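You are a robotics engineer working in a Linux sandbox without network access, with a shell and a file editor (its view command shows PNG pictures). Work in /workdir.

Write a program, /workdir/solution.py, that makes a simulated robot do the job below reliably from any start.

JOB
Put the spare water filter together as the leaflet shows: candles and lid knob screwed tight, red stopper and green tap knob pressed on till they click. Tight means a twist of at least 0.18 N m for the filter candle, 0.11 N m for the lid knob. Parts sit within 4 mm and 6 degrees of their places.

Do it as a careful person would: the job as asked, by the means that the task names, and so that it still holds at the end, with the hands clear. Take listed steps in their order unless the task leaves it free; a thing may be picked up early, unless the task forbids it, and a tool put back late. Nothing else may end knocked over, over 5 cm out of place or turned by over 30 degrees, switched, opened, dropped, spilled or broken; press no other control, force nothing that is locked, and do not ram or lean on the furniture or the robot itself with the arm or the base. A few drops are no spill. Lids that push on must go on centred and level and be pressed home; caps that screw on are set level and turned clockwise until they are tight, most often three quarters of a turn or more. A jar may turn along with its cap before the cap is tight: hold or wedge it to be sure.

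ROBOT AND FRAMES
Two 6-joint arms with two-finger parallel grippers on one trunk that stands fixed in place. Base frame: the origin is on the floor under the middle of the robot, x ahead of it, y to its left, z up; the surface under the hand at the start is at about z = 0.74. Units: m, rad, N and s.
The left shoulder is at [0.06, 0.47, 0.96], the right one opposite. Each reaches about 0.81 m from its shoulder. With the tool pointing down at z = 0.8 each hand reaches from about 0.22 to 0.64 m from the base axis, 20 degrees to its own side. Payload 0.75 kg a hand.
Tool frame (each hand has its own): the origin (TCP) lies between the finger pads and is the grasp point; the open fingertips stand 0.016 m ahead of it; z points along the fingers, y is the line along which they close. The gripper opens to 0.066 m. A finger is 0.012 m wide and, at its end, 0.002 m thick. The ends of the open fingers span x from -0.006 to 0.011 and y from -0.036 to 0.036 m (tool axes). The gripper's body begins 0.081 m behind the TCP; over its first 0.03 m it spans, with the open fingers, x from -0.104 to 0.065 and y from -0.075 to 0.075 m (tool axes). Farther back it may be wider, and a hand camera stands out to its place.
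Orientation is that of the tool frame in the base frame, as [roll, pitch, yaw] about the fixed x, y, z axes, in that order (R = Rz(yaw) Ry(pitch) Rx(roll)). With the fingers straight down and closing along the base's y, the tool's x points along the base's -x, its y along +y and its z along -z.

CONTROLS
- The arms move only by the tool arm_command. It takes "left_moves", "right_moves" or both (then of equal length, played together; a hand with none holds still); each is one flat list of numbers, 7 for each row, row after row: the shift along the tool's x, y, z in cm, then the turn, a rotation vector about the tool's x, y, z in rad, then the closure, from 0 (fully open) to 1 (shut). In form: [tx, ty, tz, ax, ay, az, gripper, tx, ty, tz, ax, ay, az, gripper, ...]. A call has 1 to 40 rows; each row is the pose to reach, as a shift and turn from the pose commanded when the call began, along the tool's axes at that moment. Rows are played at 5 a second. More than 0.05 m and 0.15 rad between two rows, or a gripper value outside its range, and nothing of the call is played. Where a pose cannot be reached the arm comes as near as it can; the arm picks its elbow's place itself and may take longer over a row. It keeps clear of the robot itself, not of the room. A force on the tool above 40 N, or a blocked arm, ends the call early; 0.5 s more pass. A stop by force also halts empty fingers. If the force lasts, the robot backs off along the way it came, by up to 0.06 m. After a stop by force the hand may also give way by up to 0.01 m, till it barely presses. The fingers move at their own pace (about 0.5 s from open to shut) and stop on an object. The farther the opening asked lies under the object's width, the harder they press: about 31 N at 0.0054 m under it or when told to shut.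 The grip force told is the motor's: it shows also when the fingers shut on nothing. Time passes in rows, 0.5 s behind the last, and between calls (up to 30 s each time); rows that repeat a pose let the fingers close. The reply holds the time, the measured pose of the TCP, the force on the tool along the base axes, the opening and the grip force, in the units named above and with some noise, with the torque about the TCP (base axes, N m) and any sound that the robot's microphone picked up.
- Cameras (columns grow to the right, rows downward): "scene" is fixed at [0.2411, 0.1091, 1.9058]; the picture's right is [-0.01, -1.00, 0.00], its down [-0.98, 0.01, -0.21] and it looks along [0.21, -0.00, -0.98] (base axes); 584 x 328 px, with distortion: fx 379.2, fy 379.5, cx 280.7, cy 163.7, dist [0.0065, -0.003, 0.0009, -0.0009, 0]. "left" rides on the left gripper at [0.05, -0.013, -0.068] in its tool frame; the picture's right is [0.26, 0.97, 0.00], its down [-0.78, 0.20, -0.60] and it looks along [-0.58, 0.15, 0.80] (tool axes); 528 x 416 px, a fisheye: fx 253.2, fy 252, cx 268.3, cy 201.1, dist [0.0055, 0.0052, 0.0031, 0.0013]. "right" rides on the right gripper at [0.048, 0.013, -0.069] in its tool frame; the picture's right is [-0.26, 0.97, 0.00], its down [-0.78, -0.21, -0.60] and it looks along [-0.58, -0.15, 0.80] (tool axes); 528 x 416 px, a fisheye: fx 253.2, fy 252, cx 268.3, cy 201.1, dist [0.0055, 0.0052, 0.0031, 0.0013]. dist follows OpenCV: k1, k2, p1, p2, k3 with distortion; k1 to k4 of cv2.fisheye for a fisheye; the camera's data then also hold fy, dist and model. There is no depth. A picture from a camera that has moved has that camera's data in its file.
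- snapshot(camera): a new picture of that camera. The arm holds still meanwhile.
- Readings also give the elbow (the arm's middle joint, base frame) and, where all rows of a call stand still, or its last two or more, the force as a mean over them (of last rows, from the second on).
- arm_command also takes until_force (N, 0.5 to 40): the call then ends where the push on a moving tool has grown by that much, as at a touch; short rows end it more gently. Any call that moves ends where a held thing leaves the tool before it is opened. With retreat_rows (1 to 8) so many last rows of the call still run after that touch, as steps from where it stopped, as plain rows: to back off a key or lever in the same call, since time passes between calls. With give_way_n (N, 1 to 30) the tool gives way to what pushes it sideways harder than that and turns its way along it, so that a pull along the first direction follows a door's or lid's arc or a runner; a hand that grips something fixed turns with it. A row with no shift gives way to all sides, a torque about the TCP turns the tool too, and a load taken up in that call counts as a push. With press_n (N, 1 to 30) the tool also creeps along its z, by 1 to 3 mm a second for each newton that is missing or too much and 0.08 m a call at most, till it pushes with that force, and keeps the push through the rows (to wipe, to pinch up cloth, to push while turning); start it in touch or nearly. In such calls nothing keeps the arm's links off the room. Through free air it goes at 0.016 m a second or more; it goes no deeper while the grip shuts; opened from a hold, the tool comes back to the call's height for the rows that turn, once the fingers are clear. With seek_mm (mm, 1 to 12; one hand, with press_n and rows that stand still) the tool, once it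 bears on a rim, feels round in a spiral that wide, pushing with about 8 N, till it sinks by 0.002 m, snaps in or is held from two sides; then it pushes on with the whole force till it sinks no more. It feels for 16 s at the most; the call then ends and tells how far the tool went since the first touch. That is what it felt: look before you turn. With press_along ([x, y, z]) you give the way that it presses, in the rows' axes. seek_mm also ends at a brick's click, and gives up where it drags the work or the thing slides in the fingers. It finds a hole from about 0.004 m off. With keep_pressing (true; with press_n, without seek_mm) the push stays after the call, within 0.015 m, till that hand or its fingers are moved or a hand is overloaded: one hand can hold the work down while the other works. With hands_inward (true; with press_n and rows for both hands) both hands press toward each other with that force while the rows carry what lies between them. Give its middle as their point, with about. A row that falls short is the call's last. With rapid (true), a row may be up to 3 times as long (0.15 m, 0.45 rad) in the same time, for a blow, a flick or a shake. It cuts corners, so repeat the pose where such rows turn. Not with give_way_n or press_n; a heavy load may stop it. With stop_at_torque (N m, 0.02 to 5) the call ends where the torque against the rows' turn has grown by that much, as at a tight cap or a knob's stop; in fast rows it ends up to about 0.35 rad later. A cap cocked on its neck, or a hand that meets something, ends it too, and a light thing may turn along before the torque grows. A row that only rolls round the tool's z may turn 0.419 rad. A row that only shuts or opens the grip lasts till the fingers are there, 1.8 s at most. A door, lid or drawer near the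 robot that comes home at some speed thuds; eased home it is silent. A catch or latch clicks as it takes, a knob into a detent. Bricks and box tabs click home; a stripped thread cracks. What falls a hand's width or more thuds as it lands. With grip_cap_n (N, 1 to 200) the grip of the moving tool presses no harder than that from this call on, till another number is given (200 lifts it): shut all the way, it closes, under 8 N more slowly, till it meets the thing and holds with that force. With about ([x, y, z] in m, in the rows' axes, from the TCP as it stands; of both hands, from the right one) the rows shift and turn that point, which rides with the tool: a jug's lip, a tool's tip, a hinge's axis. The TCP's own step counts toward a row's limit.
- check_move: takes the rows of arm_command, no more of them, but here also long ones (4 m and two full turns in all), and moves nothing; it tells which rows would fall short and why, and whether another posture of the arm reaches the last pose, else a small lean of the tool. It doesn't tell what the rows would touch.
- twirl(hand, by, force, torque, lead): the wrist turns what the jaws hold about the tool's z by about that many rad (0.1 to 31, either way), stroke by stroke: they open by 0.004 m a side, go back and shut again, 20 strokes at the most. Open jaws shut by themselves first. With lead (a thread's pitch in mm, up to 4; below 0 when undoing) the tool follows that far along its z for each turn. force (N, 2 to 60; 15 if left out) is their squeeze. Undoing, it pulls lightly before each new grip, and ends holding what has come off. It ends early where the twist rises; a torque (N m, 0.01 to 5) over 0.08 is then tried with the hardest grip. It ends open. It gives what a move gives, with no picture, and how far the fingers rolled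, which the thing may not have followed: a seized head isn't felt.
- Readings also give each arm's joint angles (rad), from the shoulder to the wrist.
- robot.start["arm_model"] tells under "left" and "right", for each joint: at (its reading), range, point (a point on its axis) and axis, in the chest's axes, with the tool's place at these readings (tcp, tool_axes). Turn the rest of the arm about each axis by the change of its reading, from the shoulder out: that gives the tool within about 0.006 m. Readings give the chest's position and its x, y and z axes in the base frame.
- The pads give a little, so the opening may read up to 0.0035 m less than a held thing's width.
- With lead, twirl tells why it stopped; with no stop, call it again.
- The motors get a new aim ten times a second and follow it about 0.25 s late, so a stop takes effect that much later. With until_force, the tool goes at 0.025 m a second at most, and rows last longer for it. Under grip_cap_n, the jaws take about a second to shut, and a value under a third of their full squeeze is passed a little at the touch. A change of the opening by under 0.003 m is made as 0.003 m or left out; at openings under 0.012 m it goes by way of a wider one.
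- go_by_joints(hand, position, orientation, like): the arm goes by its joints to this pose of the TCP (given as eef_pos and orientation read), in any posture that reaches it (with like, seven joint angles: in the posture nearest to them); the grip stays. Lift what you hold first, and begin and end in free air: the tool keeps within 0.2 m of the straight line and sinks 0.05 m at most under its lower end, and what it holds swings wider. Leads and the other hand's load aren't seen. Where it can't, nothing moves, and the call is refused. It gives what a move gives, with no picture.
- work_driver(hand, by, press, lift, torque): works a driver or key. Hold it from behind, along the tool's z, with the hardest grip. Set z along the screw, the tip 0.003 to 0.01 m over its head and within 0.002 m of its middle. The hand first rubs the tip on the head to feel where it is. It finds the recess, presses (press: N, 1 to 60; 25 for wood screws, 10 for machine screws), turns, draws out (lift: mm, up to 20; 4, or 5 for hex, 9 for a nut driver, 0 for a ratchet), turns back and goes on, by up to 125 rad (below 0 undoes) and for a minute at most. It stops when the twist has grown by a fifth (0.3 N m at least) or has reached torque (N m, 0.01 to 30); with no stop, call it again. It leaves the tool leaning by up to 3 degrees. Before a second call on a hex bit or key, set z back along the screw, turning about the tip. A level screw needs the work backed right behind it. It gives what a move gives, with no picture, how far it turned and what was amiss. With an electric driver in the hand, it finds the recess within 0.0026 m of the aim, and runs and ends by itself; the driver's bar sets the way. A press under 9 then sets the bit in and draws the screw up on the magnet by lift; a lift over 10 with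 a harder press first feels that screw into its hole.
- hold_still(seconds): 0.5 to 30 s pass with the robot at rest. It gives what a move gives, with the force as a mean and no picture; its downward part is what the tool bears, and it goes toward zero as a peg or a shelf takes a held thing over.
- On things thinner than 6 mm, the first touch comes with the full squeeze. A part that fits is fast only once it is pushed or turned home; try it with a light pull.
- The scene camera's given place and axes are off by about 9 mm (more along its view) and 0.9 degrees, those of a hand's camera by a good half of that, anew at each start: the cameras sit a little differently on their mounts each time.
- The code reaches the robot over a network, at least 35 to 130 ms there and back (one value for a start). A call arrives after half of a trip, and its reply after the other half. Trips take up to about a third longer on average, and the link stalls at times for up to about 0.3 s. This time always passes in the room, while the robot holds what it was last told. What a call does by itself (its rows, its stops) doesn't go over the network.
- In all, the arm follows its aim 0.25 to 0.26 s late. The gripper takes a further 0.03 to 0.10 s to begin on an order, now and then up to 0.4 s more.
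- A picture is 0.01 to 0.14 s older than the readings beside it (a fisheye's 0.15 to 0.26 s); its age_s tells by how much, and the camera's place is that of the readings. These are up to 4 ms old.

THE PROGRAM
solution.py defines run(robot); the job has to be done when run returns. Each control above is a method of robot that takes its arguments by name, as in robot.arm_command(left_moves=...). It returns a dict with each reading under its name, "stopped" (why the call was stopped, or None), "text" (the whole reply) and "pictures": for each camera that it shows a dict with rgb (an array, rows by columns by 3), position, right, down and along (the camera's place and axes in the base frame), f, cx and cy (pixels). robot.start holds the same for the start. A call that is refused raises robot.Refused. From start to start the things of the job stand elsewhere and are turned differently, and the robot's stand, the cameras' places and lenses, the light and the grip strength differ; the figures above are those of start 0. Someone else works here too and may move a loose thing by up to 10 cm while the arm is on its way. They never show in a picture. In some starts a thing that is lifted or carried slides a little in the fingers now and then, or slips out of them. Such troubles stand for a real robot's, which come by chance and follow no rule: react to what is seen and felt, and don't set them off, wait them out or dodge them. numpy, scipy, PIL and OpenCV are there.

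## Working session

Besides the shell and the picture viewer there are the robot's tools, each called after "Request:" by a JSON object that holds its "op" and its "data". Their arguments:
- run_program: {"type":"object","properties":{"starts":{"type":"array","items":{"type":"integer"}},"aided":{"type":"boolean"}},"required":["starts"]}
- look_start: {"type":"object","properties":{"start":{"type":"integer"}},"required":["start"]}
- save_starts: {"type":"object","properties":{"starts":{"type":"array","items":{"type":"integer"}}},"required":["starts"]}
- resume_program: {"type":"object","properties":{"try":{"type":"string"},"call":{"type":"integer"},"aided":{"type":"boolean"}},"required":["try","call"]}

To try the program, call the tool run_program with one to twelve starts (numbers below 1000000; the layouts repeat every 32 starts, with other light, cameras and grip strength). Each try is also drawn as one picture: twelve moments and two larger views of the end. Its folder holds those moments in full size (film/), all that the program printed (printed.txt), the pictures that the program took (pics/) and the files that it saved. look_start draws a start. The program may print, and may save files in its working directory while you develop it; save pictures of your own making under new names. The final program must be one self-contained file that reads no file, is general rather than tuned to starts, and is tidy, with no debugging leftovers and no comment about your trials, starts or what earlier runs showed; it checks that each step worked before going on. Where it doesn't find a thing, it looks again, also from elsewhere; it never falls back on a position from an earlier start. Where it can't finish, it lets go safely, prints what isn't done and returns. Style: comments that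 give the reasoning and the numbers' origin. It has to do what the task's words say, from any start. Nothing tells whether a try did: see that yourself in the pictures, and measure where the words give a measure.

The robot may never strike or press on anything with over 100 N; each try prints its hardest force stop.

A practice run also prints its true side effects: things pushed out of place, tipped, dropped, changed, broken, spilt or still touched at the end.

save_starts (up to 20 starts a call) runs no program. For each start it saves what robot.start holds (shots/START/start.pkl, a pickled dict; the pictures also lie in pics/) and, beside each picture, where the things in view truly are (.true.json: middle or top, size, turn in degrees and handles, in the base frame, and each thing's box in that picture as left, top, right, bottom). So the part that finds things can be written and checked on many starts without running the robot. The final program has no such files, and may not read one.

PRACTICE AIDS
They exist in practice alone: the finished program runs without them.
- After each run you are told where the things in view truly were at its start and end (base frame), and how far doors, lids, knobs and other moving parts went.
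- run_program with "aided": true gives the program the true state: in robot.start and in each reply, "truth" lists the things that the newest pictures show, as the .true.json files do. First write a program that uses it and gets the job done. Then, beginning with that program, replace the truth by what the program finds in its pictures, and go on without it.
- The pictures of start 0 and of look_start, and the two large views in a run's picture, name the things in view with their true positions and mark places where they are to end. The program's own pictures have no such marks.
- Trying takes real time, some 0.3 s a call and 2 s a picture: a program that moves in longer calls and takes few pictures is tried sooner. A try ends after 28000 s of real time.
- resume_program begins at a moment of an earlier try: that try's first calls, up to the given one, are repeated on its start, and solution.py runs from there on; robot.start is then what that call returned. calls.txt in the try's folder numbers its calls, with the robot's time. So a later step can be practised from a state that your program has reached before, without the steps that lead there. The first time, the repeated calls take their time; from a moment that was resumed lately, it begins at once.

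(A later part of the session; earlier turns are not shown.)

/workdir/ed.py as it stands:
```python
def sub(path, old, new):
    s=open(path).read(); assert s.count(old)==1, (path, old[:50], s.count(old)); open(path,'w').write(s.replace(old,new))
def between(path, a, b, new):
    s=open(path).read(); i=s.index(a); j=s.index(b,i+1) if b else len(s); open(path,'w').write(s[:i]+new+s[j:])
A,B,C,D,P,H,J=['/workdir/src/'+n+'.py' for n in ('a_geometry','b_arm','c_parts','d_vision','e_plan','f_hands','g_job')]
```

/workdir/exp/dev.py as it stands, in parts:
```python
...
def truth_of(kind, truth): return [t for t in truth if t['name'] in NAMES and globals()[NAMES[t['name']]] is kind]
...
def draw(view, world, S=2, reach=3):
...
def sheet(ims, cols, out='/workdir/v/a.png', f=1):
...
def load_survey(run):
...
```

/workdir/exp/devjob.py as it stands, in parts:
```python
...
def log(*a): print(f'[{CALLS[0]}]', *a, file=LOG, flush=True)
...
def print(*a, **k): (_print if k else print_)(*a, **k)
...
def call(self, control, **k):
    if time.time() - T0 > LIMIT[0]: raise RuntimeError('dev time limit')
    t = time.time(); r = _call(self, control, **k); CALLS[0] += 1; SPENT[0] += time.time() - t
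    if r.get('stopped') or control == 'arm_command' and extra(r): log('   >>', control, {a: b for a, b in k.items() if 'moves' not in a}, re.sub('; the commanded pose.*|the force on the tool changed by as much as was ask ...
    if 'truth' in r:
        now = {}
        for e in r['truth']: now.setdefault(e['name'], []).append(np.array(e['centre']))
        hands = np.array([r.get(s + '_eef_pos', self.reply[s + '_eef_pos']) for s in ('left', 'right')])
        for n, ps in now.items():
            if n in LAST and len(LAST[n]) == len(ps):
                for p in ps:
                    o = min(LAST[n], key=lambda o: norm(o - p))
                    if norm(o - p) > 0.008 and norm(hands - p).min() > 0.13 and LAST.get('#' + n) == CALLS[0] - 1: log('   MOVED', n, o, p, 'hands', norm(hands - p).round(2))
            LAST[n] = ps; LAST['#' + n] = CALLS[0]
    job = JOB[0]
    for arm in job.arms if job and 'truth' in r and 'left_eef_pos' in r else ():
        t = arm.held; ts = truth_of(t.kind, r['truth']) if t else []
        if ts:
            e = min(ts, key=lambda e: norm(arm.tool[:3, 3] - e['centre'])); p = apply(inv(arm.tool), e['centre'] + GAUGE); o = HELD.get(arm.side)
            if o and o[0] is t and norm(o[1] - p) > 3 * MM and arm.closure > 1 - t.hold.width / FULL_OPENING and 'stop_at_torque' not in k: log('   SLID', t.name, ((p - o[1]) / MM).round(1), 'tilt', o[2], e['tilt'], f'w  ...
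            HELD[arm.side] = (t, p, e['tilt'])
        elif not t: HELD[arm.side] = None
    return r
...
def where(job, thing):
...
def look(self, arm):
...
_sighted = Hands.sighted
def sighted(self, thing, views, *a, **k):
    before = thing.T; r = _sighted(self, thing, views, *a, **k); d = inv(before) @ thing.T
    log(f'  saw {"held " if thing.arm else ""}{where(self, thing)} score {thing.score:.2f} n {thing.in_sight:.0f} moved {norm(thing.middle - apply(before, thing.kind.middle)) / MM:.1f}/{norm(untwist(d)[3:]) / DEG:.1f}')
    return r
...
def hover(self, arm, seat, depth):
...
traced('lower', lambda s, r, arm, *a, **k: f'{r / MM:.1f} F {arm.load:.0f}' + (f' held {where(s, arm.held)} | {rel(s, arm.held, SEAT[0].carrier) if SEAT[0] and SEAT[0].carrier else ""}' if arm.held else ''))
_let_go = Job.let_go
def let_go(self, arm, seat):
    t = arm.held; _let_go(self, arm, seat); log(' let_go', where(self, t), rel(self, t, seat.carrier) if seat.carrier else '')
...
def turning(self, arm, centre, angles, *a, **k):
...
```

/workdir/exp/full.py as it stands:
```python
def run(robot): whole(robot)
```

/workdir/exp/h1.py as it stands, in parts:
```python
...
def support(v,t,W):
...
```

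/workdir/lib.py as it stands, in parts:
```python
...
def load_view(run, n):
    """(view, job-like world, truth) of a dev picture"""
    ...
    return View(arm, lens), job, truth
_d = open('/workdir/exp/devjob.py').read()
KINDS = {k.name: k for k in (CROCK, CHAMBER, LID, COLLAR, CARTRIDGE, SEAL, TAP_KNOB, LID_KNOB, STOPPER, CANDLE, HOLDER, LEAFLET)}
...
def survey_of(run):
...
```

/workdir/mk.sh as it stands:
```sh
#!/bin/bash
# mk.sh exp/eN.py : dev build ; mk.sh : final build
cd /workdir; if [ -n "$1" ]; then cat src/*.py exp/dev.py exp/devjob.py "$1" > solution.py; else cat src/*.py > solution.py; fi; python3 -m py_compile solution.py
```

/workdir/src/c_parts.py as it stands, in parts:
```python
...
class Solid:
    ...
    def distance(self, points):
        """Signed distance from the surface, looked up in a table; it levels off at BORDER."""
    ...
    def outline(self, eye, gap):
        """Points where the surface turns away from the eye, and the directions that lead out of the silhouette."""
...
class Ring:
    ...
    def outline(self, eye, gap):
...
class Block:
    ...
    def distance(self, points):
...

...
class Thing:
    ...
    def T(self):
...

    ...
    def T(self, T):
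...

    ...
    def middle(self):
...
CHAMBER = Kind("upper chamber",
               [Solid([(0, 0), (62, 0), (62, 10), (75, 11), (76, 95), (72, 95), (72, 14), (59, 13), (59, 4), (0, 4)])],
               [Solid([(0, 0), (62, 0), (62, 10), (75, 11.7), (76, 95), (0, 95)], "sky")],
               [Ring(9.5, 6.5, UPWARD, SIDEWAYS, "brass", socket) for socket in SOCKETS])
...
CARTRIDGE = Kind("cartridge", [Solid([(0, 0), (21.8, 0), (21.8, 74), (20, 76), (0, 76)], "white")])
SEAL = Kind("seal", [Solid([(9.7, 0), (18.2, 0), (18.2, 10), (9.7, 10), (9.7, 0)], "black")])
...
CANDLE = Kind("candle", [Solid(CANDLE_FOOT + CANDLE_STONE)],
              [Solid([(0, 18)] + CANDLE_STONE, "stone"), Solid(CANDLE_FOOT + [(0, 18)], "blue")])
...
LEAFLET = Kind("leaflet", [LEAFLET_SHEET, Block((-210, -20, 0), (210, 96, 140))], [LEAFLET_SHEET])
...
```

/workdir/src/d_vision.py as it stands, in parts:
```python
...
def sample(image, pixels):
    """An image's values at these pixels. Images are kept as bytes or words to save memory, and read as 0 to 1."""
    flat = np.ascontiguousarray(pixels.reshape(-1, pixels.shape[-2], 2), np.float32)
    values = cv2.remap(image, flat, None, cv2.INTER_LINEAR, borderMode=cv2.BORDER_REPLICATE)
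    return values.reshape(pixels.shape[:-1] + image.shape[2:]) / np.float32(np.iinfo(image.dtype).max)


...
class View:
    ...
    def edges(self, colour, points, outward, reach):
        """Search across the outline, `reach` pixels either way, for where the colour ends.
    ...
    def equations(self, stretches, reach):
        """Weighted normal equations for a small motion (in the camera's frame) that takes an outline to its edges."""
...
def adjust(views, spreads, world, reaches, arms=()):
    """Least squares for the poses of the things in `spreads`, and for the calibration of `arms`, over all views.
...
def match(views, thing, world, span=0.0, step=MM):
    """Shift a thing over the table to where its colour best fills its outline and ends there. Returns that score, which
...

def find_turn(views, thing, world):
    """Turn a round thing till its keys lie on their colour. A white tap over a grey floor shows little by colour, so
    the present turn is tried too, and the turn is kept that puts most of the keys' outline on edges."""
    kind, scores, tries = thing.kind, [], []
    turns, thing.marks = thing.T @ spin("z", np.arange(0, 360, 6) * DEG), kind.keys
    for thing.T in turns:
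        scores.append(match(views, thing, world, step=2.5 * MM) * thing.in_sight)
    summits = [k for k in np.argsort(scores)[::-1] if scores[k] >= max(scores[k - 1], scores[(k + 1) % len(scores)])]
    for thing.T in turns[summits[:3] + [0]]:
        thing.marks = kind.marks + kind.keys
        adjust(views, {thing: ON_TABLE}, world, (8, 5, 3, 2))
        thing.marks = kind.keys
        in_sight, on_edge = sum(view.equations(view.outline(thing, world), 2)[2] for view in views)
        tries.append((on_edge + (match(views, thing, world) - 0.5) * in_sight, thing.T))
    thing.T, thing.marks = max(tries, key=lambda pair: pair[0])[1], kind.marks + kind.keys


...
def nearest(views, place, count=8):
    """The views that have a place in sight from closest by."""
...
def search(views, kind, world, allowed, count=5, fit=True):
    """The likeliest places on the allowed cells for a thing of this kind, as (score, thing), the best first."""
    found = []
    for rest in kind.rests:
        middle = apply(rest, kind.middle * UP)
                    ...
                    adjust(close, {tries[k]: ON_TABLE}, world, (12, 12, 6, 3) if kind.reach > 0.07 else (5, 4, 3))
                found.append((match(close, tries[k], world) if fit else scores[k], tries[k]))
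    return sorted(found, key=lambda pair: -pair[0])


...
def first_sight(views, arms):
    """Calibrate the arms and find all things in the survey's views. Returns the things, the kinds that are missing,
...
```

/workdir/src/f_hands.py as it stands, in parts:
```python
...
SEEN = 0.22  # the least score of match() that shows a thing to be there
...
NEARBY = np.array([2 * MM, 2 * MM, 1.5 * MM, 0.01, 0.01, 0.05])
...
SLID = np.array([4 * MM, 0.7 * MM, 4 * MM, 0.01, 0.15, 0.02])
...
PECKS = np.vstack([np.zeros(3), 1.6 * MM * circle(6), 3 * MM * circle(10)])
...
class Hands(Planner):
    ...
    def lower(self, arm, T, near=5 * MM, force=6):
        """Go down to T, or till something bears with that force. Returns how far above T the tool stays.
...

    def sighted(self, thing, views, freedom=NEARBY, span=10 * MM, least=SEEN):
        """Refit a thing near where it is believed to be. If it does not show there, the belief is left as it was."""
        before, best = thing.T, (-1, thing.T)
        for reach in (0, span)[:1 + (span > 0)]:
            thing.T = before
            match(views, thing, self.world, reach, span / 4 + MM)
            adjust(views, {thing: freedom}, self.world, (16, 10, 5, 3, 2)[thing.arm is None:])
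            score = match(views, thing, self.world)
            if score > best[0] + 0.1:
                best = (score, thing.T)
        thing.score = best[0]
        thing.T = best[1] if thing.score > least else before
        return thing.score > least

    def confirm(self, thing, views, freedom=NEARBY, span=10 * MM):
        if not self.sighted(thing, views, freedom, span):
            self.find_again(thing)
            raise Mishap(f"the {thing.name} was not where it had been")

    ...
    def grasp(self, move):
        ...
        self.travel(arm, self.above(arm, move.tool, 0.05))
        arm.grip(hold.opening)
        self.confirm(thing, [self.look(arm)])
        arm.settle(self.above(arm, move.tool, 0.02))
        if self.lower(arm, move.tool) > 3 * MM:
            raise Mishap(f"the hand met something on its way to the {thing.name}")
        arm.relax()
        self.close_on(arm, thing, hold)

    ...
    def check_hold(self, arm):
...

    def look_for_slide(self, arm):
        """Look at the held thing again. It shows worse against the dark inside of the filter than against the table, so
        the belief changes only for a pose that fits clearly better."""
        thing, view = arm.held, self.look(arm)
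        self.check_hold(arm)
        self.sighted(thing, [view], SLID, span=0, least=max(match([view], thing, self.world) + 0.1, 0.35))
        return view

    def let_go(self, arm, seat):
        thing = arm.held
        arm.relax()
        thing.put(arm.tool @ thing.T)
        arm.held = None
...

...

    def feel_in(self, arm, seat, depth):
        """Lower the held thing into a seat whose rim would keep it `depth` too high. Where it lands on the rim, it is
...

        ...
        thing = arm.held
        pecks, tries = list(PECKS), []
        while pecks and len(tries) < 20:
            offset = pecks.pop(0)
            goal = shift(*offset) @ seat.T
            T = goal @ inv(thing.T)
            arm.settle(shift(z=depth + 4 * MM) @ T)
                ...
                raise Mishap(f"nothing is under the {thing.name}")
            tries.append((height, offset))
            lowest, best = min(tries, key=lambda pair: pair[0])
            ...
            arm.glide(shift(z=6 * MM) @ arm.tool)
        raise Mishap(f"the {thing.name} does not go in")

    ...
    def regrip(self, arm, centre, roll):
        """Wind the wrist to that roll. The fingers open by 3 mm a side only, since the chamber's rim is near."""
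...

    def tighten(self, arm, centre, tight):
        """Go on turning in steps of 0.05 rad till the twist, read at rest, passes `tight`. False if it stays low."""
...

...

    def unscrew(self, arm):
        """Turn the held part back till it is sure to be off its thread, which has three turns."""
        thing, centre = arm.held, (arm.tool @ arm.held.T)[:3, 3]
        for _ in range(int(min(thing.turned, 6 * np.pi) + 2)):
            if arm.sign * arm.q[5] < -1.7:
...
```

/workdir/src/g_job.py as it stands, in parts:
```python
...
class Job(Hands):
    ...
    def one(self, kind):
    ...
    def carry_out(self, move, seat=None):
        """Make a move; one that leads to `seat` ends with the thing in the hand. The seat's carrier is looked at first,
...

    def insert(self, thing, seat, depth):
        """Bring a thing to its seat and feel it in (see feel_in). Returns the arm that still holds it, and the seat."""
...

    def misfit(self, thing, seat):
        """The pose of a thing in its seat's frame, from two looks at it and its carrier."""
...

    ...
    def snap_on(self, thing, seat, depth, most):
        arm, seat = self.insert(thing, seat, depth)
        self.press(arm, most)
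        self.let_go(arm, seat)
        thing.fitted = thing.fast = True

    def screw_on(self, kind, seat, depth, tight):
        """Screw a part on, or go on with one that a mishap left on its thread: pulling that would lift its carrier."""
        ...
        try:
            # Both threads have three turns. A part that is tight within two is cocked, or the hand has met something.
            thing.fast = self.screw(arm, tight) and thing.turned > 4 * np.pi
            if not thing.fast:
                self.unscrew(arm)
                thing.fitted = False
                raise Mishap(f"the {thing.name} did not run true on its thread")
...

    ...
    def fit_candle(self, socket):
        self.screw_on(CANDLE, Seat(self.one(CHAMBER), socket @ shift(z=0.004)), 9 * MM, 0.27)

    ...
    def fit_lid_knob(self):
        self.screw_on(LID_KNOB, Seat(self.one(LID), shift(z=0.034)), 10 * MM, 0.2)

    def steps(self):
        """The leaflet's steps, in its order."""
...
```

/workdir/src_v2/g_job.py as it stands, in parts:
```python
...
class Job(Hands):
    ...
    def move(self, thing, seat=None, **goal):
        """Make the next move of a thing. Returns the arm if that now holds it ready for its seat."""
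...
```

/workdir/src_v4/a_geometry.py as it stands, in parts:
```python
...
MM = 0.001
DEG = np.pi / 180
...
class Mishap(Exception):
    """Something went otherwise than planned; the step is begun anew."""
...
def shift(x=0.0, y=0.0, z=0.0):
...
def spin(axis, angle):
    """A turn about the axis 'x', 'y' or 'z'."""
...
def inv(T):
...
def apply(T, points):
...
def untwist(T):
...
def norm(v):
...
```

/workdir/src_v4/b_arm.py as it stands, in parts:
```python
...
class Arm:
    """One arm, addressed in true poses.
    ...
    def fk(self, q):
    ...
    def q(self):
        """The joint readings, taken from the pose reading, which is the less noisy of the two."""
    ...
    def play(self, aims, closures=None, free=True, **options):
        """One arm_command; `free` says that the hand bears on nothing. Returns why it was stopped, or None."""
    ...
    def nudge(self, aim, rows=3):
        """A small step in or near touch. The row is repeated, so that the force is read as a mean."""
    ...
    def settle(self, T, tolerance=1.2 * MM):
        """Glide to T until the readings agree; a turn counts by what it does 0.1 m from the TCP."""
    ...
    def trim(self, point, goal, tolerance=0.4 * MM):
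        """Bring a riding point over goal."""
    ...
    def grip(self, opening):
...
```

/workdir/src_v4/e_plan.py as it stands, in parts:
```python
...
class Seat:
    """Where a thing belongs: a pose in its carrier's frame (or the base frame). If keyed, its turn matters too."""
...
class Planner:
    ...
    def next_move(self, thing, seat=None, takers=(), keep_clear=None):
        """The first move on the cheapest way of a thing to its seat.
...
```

```bash
cd /workdir && t(){ awk -F'[][]' -v a=$2 -v b=$3 '$2>=a && $2<=b' runs/028_start$1/log.txt | grep -E "turn|stopped" | sed -E 's/ +turn q5//; s/twist //; s/(candle in upper chamber|lid knob in lid)://; s/ +/ /g' | cut -c1-100; echo; }; t 96 1098 1148; t 125 1230 1312 | head -24
cat > /tmp/t.py <<'E'
exec(open('/workdir/lib.py').read())
for run in ('028_start96',):
    job,views,tt=survey_of(run)
    _s=search
    def search(views,kind,*a,**k):
        r=_s(views,kind,*a,**k)
        if kind in (CANDLE,CARTRIDGE): print(kind.name,[(round(s,2),t.middle[:2].round(2).tolist(),round(t.in_sight)) for s,t in r[:9]])
        return r
    first_sight(views,job.arms); print([t['centre'] for t in truth_of(CANDLE,tt)])
E
python3 /tmp/t.py | sed 's/np.float64//g; s/np.float32//g'
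```

```text
[1098] -2.49 0.045 F [0 0 4] off [0. 0. 0.] w 31.5 | 29.9 -12.2 49.0 tilt 0 yaw 36/-84
[1099] -2.49 0.021 F [ 4 4 16] off [ 0.2 -0.1 0. ] w 31.5 | 29.9 -12.2 49.0 tilt 0 yaw 36/-84
[1100] -0.95 -0.008 F [ 3 4 12] off [-0. -1.2 -0.4] w 31.5 | 29.9 -12.2 49.0 tilt 0 yaw -52/-84
[1101] 0.60 0.013 F [ 0 0 14] off [-1.1 -1.3 -0.4] w 31.5 | 29.9 -12.2 49.0 tilt 0 yaw -141/-84
[1102] 2.13 0.006 F [ 1 0 12] off [-1.1 -0.4 -0.9] w 31.5 | 29.9 -12.2 48.0 tilt 0 yaw 131/-84
[1114] -2.60 0.030 F [ 0 -1 1] off [-0. 0. -1.2] w 32.0 | 29.8 -13.2 48.0 tilt 0 yaw 112/-84
[1115] -2.60 0.003 F [ 2 2 15] off [ 0.1 -0.2 -1.2] w 32.0 | 29.9 -12.2 48.0 tilt 0 yaw 112/-84
[1116] -1.07 0.002 F [-1 -1 16] off [-0.2 -2.3 -1.7] w 32.0 | 29.9 -12.2 48.0 tilt 0 yaw 25/-84
[1117] 0.48 0.070 F [-1 -2 15] off [-2.5 -1.9 -1.9] w 32.0 | 29.8 -13.2 47.0 tilt 0 yaw -64/-84
[1118] 2.01 0.018 F [ 0 0 14] off [-2.2 0.2 -2.2] w 32.0 | 29.8 -13.2 47.0 tilt 0 yaw -152/-84
[1130] -2.60 -0.010 F [2 2 3] off [-0. -0. -2.3] w 31.5 | 30.1 -11.7 47.0 tilt 0 yaw -177/-85
[1131] -2.60 0.023 F [ 3 4 16] off [ 0.1 -0.1 -2.3] w 31.5 | 30.1 -11.7 47.0 tilt 0 yaw -177/-85
[1132] -1.08 0.093 F [-2 -4 14] off [-1.4 -3.1 -2.8] w 31.5 | 30.1 -11.7 47.0 tilt 0 yaw 95/-85
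[1133] 0.47 0.075 F [ 0 -1 16] off [-4.4 -1.9 -3.5] w 31.5 | 30.1 -11.7 46.0 tilt 0 yaw 7/-85
[1134] 2.01 0.056 F [ 1 1 12] off [-3.2 1.2 -3.9] w 31.5 | 30.1 -11.7 46.0 tilt 0 yaw -82/-85
[1142] -2.60 -0.010 F [-2 -2 -1] off [ 0. -0. -4.] w 33.0 | 30.1 -11.7 46.0 tilt 0 yaw -107/-85
[1143] -2.60 0.009 F [ 3 2 12] off [-0. -0.2 -4. ] w 33.0 | 30.1 -11.7 46.0 tilt 0 yaw -107/-85
[1144] -1.08 0.039 F [-1 -3 14] off [-1.6 -3.1 -4.5] w 33.0 | 30.1 -11.7 45.0 tilt 0 yaw 166/-85
[1145] 0.47 0.030 F [ 0 -1 16] off [-4.8 -1.8 -5. ] w 32.8 | 30.1 -11.7 45.0 tilt 0 yaw 78/-85
[1146] >> arm_command {'stop_at_torque': 0.14} stopped in row 10 (right hand): the torque grew by th
[1146] 1.38 -0.079 F [0 0 0] off [-4.9 0.9 -6.1] w 32.0 | 29.6 -12.2 45.0 tilt 0 yaw 31/-82
[1147] 1.39 0.203 F [-1 1 17] off [-4.5 0.5 -6.1] w 32.0 | 30.6 -12.4 45.0 tilt 0 yaw 31/-82
[1148] screw True turned 19.1 0.273

[1249] -2.55 0.003 F [-1 -2 8] off [0. 0. 0.] w 30.0 | 0.0 0.0 48.0 tilt 0 yaw -145/-139
[1250] -2.55 0.011 F [ 5 7 17] off [-0.9 -0.8 -0.1] w 30.0 | -0.0 0.0 48.0 tilt 0 yaw -145/-139
[1251] -1.02 0.037 F [ 0 1 13] off [-1.4 -1.5 -0.5] w 30.0 | 0.0 0.0 48.0 tilt 0 yaw 127/-139
[1252] 0.52 0.014 F [ 3 4 14] off [-2.3 -1.3 -0.9] w 30.0 | 0.0 0.0 48.0 tilt 0 yaw 39/-139
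[1253] 2.06 0.000 F [ 2 5 17] off [-2.1 -0.6 -1.3] w 30.0 | 0.0 0.0 47.0 tilt 0 yaw -49/-139
[1263] -2.60 0.013 F [0 1 0] off [ 0. -0. -1.4] w 30.2 | 0.0 0.0 47.0 tilt 0 yaw -74/-139
[1264] -2.60 0.018 F [ 3 2 14] off [-0. -0.1 -1.4] w 30.2 | 0.0 0.0 47.0 tilt 0 yaw -74/-139
[1265] -1.07 0.025 F [ 0 -1 11] off [-0.8 -2.8 -2. ] w 30.2 | 0.0 0.0 47.0 tilt 0 yaw -162/-139
[1266] 0.46 0.051 F [-1 -1 15] off [-3.4 -1.9 -2.3] w 30.2 | 0.0 0.0 47.0 tilt 0 yaw 110/-139
[1267] 2.00 0.059 F [ 1 3 13] off [-2.9 0.8 -2.9] w 30.2 | 0.0 0.0 47.0 tilt 0 yaw 21/-139
[1279] -2.60 -0.005 F [ 0 -2 -1] off [-0. 0. -2.7] w 30.7 | 0.0 0.0 47.0 tilt 0 yaw -10/-139
[1280] -2.60 0.005 F [ 3 4 15] off [ 0.2 -0.1 -2.9] w 30.7 | 0.0 0.0 47.0 tilt 0 yaw -10/-139
[1281] -1.07 0.041 F [-2 -5 12] off [-0.4 -3.1 -3.6] w 30.7 | 0.0 0.0 46.0 tilt 0 yaw -99/-139
[1282] 0.46 0.014 F [-2 -4 13] off [-3.3 -2. -3.7] w 30.7 | -0.0 0.0 46.0 tilt 0 yaw 173/-139
[1283] 1.99 0.046 F [ 2 4 16] off [-2.6 1. -4.4] w 30.4 | -0.0 0.0 46.0 tilt 0 yaw 85/-139
[1292] -2.60 -0.040 F [0 0 1] off [-0. -0. -4.6] w 30.9 | 0.0 0.0 46.0 tilt 0 yaw 53/-139
[1293] -2.60 -0.071 F [ 2 4 18] off [ 0. -0. -4.7] w 30.9 | 0.0 0.0 46.0 tilt 0 yaw 53/-139
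[1294] -1.05 0.022 F [-1 -3 16] off [-1.6 -2. -5.2] w 30.9 | 0.0 0.0 45.0 tilt 0 yaw -34/-139
[1295] 0.48 0.015 F [ 0 -1 13] off [-3.8 -0.2 -5.5] w 30.9 | 0.0 0.0 45.0 tilt 0 yaw -122/-139
[1296] 2.00 0.023 F [ 2 5 15] off [-2.2 1.8 -5.8] w 30.9 | 0.0 0.0 45.0 tilt 0 yaw 150/-139
[1307] -2.60 0.009 F [1 0 1] off [-0. -0. -5.9] w 30.4 | 0.0 0.0 45.0 tilt 0 yaw 119/-139
[1308] -2.60 -0.037 F [ 3 6 15] off [ 0.2 -0.1 -6. ] w 30.4 | 0.0 0.0 45.0 tilt 0 yaw 119/-139
[1309] -1.07 0.075 F [-1 0 16] off [-1.6 -1.8 -6.5] w 30.4 | 0.0 0.0 45.0 tilt 0 yaw 32/-139
[1310] 0.48 0.002 F [-1 0 13] off [-3.9 0.4 -6.8] w 30.4 | 0.0 0.0 44.0 tilt 0 yaw -56/-139
candle [((0.67), [0.39, -0.03], 367), ((0.67), [0.39, -0.03], 390), ((0.59), [0.76, 0.53], 108), ((0.58), [0.43, -0.39], 297), ((0.48), [0.43, -0.39], 301), ((0.4), [0.39, -0.03], 379), ((0.38), [0.75, 0.53], 167), ((0.37), [0.39, -0.03], 401), ((0.36), [0.76, 0.56], 152)]
cartridge [((0.76), [0.41, 0.46], 233), ((0.33), [0.75, 0.55], 167), ((0.29), [0.76, 0.18], 106), ((0.23), [0.38, -0.02], 328), ((0.15), [0.44, -0.41], 210)]
[[0.424, -0.395, 0.757], [0.391, -0.034, 0.757]]
```

```bash
cd /workdir && cat > /tmp/t.py <<'E'
exec(open('/workdir/lib.py').read())
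ims=[]
_s=search
def search(views,kind,*a,**k):
    r=_s(views,kind,*a,**k)
    if kind in (CANDLE,SEAL,LEAFLET): print(kind.name,[(round(float(s),2),t.middle[:2].round(2).tolist(),round(t.in_sight)) for s,t in r[:7]])
    return r
for run in ('028_start96','010_start17'):
    if run[:3]=='010': arms,views,tt=load_survey(run); arms=list(arms.values())
    else: job,views,tt=survey_of(run); arms=job.arms
    W,m,table=first_sight(views,arms); print([(t['centre'],t['yaw']) for t in truth_of(CANDLE,tt)+truth_of(LEAFLET,tt)])
    bad=max([t for t in W if t.kind is CANDLE],key=lambda t:t.middle[0]+abs(t.middle[1]))
    ims+=[draw(v,W,1) for v in nearest(views,bad.middle,2)]
sheet(ims,2)
E
python3 /tmp/t.py
```

```text
leaflet [(0.62, [0.84, 0.36], 343), (0.61, [0.84, 0.36], 344), (0.6, [0.84, 0.36], 355), (0.59, [0.84, 0.36], 355), (0.57, [0.84, 0.36], 347), (0.57, [0.83, 0.36], 357), (0.57, [0.84, 0.36], 347)]
candle [(0.67, [0.39, -0.03], 367), (0.67, [0.39, -0.03], 390), (0.59, [0.76, 0.53], 108), (0.58, [0.43, -0.39], 297), (0.48, [0.43, -0.39], 301), (0.4, [0.39, -0.03], 379), (0.38, [0.75, 0.53], 167)]
seal [(0.5, [0.38, 0.1], 255), (0.46, [0.51, -0.19], 256), (0.34, [0.63, 0.5], 195), (0.32, [0.69, 0.32], 109), (0.26, [0.68, 0.36], 121)]
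[([0.424, -0.395, 0.757], -135.0), ([0.391, -0.034, 0.757], 24.0)]
leaflet [(0.6, [0.82, 0.23], 399), (0.6, [0.82, 0.23], 379), (0.6, [0.83, 0.23], 379), (0.6, [0.82, 0.23], 398), (0.59, [0.82, 0.23], 398), (0.58, [0.82, 0.23], 359), (0.58, [0.82, 0.23], 358)]
candle [(0.67, [0.54, -0.37], 381), (0.66, [0.76, 0.41], 107), (0.66, [0.54, -0.37], 365), (0.61, [0.44, -0.37], 347), (0.59, [0.76, 0.42], 106), (0.54, [0.44, -0.37], 340), (0.5, [0.54, -0.37], 391)]
seal [(0.44, [0.72, -0.23], 115), (0.32, [0.56, 0.33], 110), (0.3, [0.54, 0.51], 198), (0.29, [0.46, -0.43], 141), (0.17, [0.44, -0.34], 219)]
[([0.44, -0.365, 0.757], -160.0), ([0.537, -0.364, 0.757], -35.0)]
```

View /workdir/v/a.png

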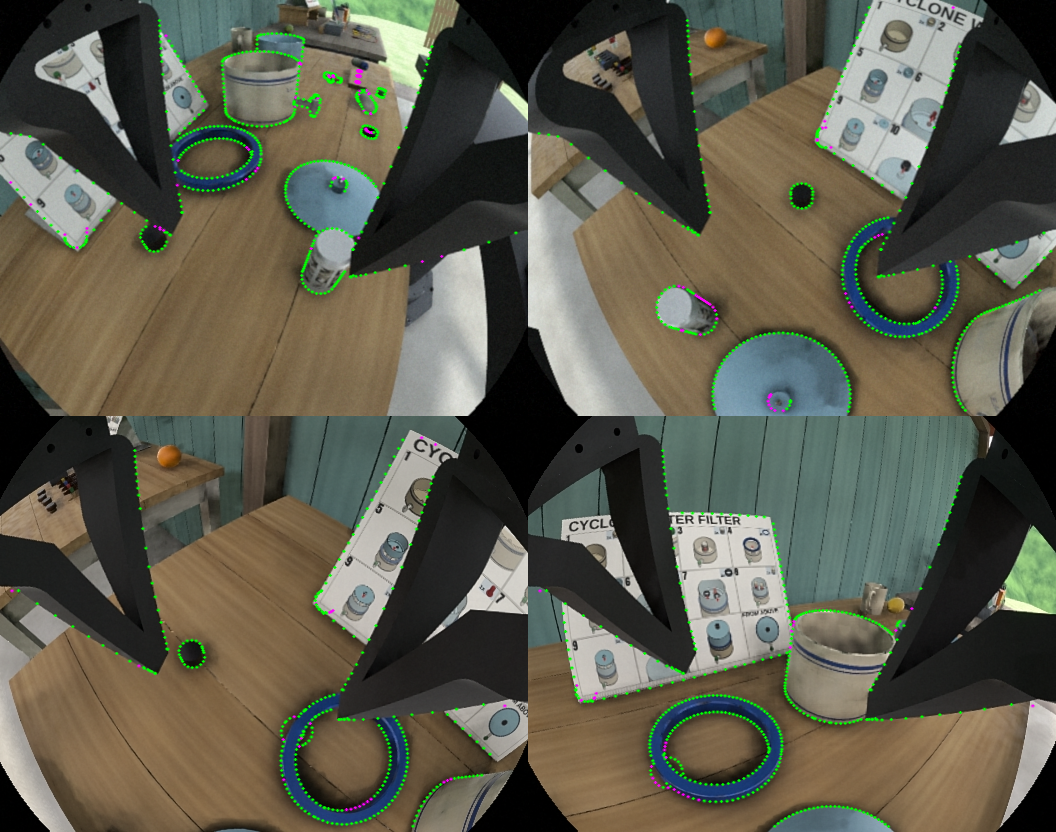

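```bash
cd /workdir && cat > /tmp/e.py <<'E'
from ed import *
sub(D,'''                found.append((match(close, tries[k], world) if fit else scores[k], tries[k]))
''','''                    scores[k] = match(close, tries[k], world)
                # What would cut into a known thing is likely just an edge or the shadow of that thing.
                skin = apply(tries[k].T, kind.skin)
                cuts = fit and any(other.distance(skin).min() < -1.4 * MM for other in world if other.arm is None)
                found.append((scores[k] / (1 + cuts), tries[k]))
''')
sub(D,'''def find_turn(''','''def support(views, thing, world):
    """The share of a thing's visible outline that lies on edges: 0.6 to 1 in the right pose even in deep shade, and
    about 0.3 when 4 mm off."""
    in_sight, on_edge = sum(view.equations(view.outline(thing, world), 3)[2] for view in views)
    return on_edge / max(in_sight, 1)


def find_turn(''')
between(H,"    def sighted(self","    def confirm(",'''    def sighted(self, thing, views, freedom=NEARBY, span=10 * MM, least=SEEN):
        """Refit a thing near where it is believed to be; one that lies on the table is tried end for end too. If it does
        not show there, the belief is left as it was."""
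        before, best = thing.T, (-1, thing.T)
        starts = [(before, 0)] + [(before, span)] * (span > 0)
        if thing.arm is None and thing.lies:
            starts.append((shift(*thing.middle) @ spin("z", np.pi) @ shift(*-thing.middle) @ before, span))
        for thing.T, reach in starts:
            match(views, thing, self.world, reach, span / 4 + MM)
            adjust(views, {thing: freedom}, self.world, (16, 10, 5, 3, 2)[thing.arm is None:])
            score = match(views, thing, self.world)
            if score > best[0] + 0.1:
                best = (score, thing.T)
        thing.score = best[0]
        thing.T = best[1] if thing.score > least else before
        return thing.score > least

''')
sub(H,'''        arm.grip(hold.opening)
        self.confirm(thing, [self.look(arm)])
''','''        arm.grip(hold.opening)
        expected = move.tool
        self.confirm(thing, [self.look(arm)])
        if norm(untwist(inv(expected) @ move.tool)[3:]) > 30 * DEG:
            raise Mishap(f"the {thing.name} lies the other way round")
''')
between(H,"    def look_for_slide(","    def let_go(",'''    def look_for_slide(self, arm):
        """Look at the held thing again. In the filter's shade its colour can lead a fit astray, so the belief changes
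        only for a pose whose outline lies clearly better on edges."""
        thing, view = arm.held, self.look(arm)
        self.check_hold(arm)
        before, least = thing.T, support([view], thing, self.world) + 0.15
        self.sighted(thing, [view], SLID, span=0, least=0.05)
        if support([view], thing, self.world) < max(least, 0.55):
            thing.T = before
        return view

''')
between(H,"    def tighten(self","    def unscrew(",'''    def tighten(self, arm, centre, tight, most):
        """Go on turning in steps, by `most` rad or till the twist, read at rest, passes `tight`. At the thread's end it
        rises by 1.2 N m a rad, so the steps shrink as it grows."""
        twist = 0
        while arm.sign * arm.q[5] < 2.85 and (most > 0 or twist > 0.1):
            step = np.clip((tight - twist) / 2, 0.03, 0.12)
            arm.nudge(self.turning(arm, centre, step), 5)
            twist, most = arm.twist, most - step
            if twist > tight:
                return True
        return False

    def screw(self, arm, turns, tight):
        """Turn the held part down its thread of so many turns till it takes the twist `tight`; thing.turned keeps count.

        The last of the way is made in steps. The robot's own stop on torque is only a guard: it tells no peak, and
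        springs back so that the carrier turns."""
        thing, centre = arm.held, (arm.tool @ arm.held.T)[:3, 3]
        end = 2 * np.pi * turns
        while True:
            arm.nudge(self.turning(arm, centre, 0))
            places = [centre]
            while arm.sign * arm.q[5] < 2.3:
                roll = arm.sign * arm.q[5]
                # Well past the expected end, the thread has caught late or not at all, and steps would take too long.
                run = min(1.55, 2.55 - roll, end - 0.5 - thing.turned if thing.turned < end + 1.5 else 1)
                stopped = run < 0.22 or arm.play(self.turning(arm, centre, np.arange(0.11, run, 0.11)), free=False,
                                                 stop_at_torque=0.16)
                done = (stopped or arm.twist > 0.12) and self.tighten(arm, centre, tight, 0.6)
                self.check_hold(arm)
                thing.turned += max(arm.sign * arm.q[5] - roll, 0.1)
                if done or thing.turned > end + 4 * np.pi:
                    return done
                places.append((arm.tool @ thing.T)[:3, 3])
            # The thread leads the hand round its true axis, so the part seems to circle about that.
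            centre = np.mean(places[:4], 0)
            self.regrip(arm, centre, -2.6)

''')
sub(H,'''    def unscrew(self, arm):
        """Turn the held part back till it is sure to be off its thread, which has three turns."""''','''    def unscrew(self, arm, turns):
        """Turn the held part back till it is sure to be off its thread."""''')
sub(H,"min(thing.turned, 6 * np.pi) + 2","min(thing.turned, 2 * np.pi * turns) + 2")
between(H,"    def feel_in(self","        thing = arm.held\n        pecks",'''    def land(self, arm, T, depth):
        """Lower the held thing from clear above a rim that is `depth` high to the pose T. Returns how far it stays above T."""
        thing = arm.held
        tool = T @ inv(thing.T)
        arm.settle(shift(z=depth + 4 * MM) @ tool)
        arm.trim(thing.T[:3, 3], T[:3, 3])
        height = self.lower(arm, shift(z=-5 * MM) @ tool, depth + 9 * MM) - 5 * MM
        self.check_hold(arm)
        if height < -4.3 * MM:
            raise Mishap(f"nothing is under the {thing.name}")
        if height > depth + 7 * MM:
            raise Mishap(f"something is under the {thing.name}")
        return height

    def feel_in(self, arm, seat, depth):
        """Lower the held thing into a seat whose rim would keep it `depth` too high. Where it lands on the rim, it is
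        lifted and tried a little to the side; dragging it over the rim would turn it in the fingers.

        The camera tells the thing's height to about 2 mm. So a shallow drop may show only against a try that stayed
        higher, and then the lowest try is made again."""
''')
between(H,"        thing = arm.held\n        pecks","            tries.append((height",'''        pecks, tries = list(PECKS), []
        while pecks and len(tries) < 20:
            offset = pecks.pop(0)
            height = self.land(arm, shift(*offset) @ seat.T, depth)
''')
sub(H,'raise Mishap(f"the {thing.name} does not go in")','raise Mishap(f"the {arm.held.name} does not go in")')
between(J,"    def insert(self","    def misfit(",'''    def bring(self, thing, seat, depth):
        """Bring a thing over a seat that takes it `depth` deep. Returns the arm that holds it, and the seat as turned."""
        for _ in range(8):
            self.carry_out(self.next_move(thing, seat), seat)
            if thing.arm:
                return thing.arm, self.hover(thing.arm, seat, depth)
        raise Mishap(f"the {thing.name} cannot be brought to its place")

    def insert(self, thing, seat, depth):
        arm, seat = self.bring(thing, seat, depth)
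        self.feel_in(arm, seat, depth)
        return arm, seat

''')
sub(J,"def screw_on(self, kind, seat, depth, tight):","def screw_on(self, kind, seat, turns, tight):")
sub(J,'''            arm, seat = self.insert(thing, seat, depth)
        thing.fitted = True
''','''            # The thread's mouth centres a part from 2 mm off, but takes it too little deep to feel; the turns will tell.
            arm, seat = self.bring(thing, seat, 9 * MM)
            self.land(arm, seat.T, 9 * MM)
        thing.fitted = True
''')
sub(J,'''            # Both threads have three turns. A part that is tight within two is cocked, or the hand has met something.
            thing.fast = self.screw(arm, tight) and thing.turned > 4 * np.pi
            if not thing.fast:
                self.unscrew(arm)
''','''            # A part that is tight more than half a turn early is cocked, or the hand has met something.
            thing.fast = self.screw(arm, turns, tight) and thing.turned > 2 * np.pi * (turns - 0.5)
            if not thing.fast:
                self.unscrew(arm, turns)
''')
sub(J,'''        self.screw_on(CANDLE, Seat(self.one(CHAMBER), socket @ shift(z=0.004)), 9 * MM, 0.27)''','''        # The twist reads up to 0.1 N m high, so both screws are made that much tighter than asked.
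        self.screw_on(CANDLE, Seat(self.one(CHAMBER), socket @ shift(z=0.004)), turns=3, tight=0.3)''')
sub(J,"shift(z=0.034)), 10 * MM, 0.2)","shift(z=0.034)), turns=4, tight=0.22)")
V='/workdir/exp/devjob.py'
sub(V,"_let_go = Job.let_go\n","""_close_on = Job.close_on
def close_on(self, arm, thing, hold):
    a = arm.tool[:3, 3]
    try: _close_on(self, arm, thing, hold)
    finally: log(f' close {thing.name} w {arm.width / MM:.1f} relax moved {((a - RELAX[0]) / MM).round(1)} close moved {((arm.tool[:3, 3] - a) / MM).round(1)} F {arm.load:.0f}')
Job.close_on = close_on
_relax = Arm.relax; RELAX = [0]
def relax(self): RELAX[0] = self.tool[:3, 3]; _relax(self)
Arm.relax = relax
_slide = Job.look_for_slide
def slide(self, arm):
    b = arm.held.T; v = _slide(self, arm)
    if abs(b - arm.held.T).max() > 1e-6: log('  slide accepted', where(self, arm.held))
    return v
Job.look_for_slide = slide
_let_go = Job.let_go
""")
sub(V,"            if o and o[0] is t and norm","            if False and o and o[0] is t and norm")
E
PYTHONPATH=. python3 /tmp/e.py && ./mk.sh exp/full.py && cat > /tmp/t.py <<'E'
import sys
exec(open('/workdir/lib.py').read())
for run in sys.argv[1:]:
    for l in open(f'runs/{run}/log.txt'):
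        m=re.match(r'\[(\d+)\]   saw (stopper|candle) .*tilt (8|9|10)\d',l)
        if m:
            v,job,tt=load_view(run,int(m[1])); t=min([t for t in job.world if t.name==m[2]],key=lambda t:norm(t.middle-v.arm.fk(v.q)[:3,3])); T0=t.T; r=[]
            for flip in (0,1):
                t.T=T0; t.T=shift(*t.middle)@spin('z',np.pi*flip)@shift(*-t.middle)@T0@shift(z=flip*(.006 if m[2]=='stopper' else 0)); job.sighted(t,[v]); r.append(f'{t.score:.2f}'+(' ' if t.T[:3,2]@T0[:3,2]>0 else 'R'))
            print(run[9:],m[2][:4],*r,end=' | ')
    print()
E
export OMP_NUM_THREADS=1 OPENBLAS_NUM_THREADS=1; python3 /tmp/t.py 028_start{96,99,104,108,111,113,115,118,122,125} & python3 exp/s3.py 028_start{96,115} 010_start{17,7} | paste - - | sed 's/np.float64//g'; wait
```

```text
96 stop 0.70  0.69  | 96 cand 0.69  0.69  | 96 stop 0.56  0.58  | 96 stop 0.59  0.60  | 96 cand 0.55  0.55  | 96 cand 0.56  0.56  | 
99 cand 0.58  0.58  | 99 stop 0.63  0.63  | 99 stop 0.57  0.58  | 99 cand 0.63  0.62  | 99 cand 0.57  0.59  | 99 cand 0.57  0.57  | 
104 stop 0.62  0.62  | 104 stop 0.55  0.57  | 104 cand 0.65  0.65  | 104 cand 0.60  0.60  | 104 cand 0.48  0.48  | 
108 cand 0.58  0.58  | 108 stop 0.65  0.65  | 108 stop 0.55  0.58  | 108 cand 0.42  0.42  | 108 cand 0.52  0.51  | 108 cand 0.39  0.39  | 
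111 cand 0.65  0.65  | 111 cand 0.58  0.58  | 111 cand 0.61  0.64  | 111 stop 0.58  0.58  | 111 stop 0.63  0.64  | 111 stop 0.68  0.69  | 111 cand 0.51  0.51  | 111 cand 0.57  0.57  | 
113 stop 0.63  0.63  | 113 stop 0.68  0.68  | 113 cand 0.62  0.61  | 113 cand 0.66  0.66  | 113 cand 0.58  0.58  | 
115 stop 0.67  0.66  | 115 cand 0.36R 0.35R | 115 cand 0.52R 0.46R | 115 cand 0.52R 0.48R | 115 cand 0.58R 0.51R | 
118 stop 0.68  0.67  | 118 stop 0.58  0.60  | 118 stop 0.65  0.65  | 118 cand 0.56  0.56  | 118 cand 0.63  0.63  | 
122 stop 0.66  0.67  | 122 cand 0.44  0.44  | 122 cand 0.53  0.52  | 
125 cand 0.64  0.64  | 125 stop 0.63  0.63  | 125 stop 0.66  0.67  | 125 cand 0.51  0.52  | 125 cand 0.47  0.46  | 
028_start96 23s median 0.6 [] [('candle', (2.6))]  0.8	    dirs [('stop', -1), ('cand', -4), ('cand', -6)]
028_start115 24s median 0.9 [] []  0.9	    dirs [('stop', -26), ('cand', -5), ('cand', -3)]
010_start17 23s median 0.9 [] []  -0.6	    dirs [('stop', -26), ('cand', -6), ('cand', -7)]
010_start7 23s median 0.8 [] [('stopper', (6.4))]  0.6	    dirs [('cand', -5), ('stop', 144), ('cand', -6)]
```

```bash
cd /workdir && wc src/*.py && cat mk.sh && cat exp/full.py
```

```text
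    94    316   2384 src/a_geometry.py
   262   1610  12670 src/b_arm.py
   259   1867  13326 src/c_parts.py
   445   3283  25285 src/d_vision.py
   463   3691  28104 src/e_plan.py
   418   2655  20739 src/f_hands.py
   221   1129  10342 src/g_job.py
  2162  14551 112850 total
#!/bin/bash
# mk.sh exp/eN.py : dev build ; mk.sh : final build
cd /workdir; if [ -n "$1" ]; then cat src/*.py exp/dev.py exp/devjob.py "$1" > solution.py; else cat src/*.py > solution.py; fi; python3 -m py_compile solution.py
def run(robot): whole(robot)
```

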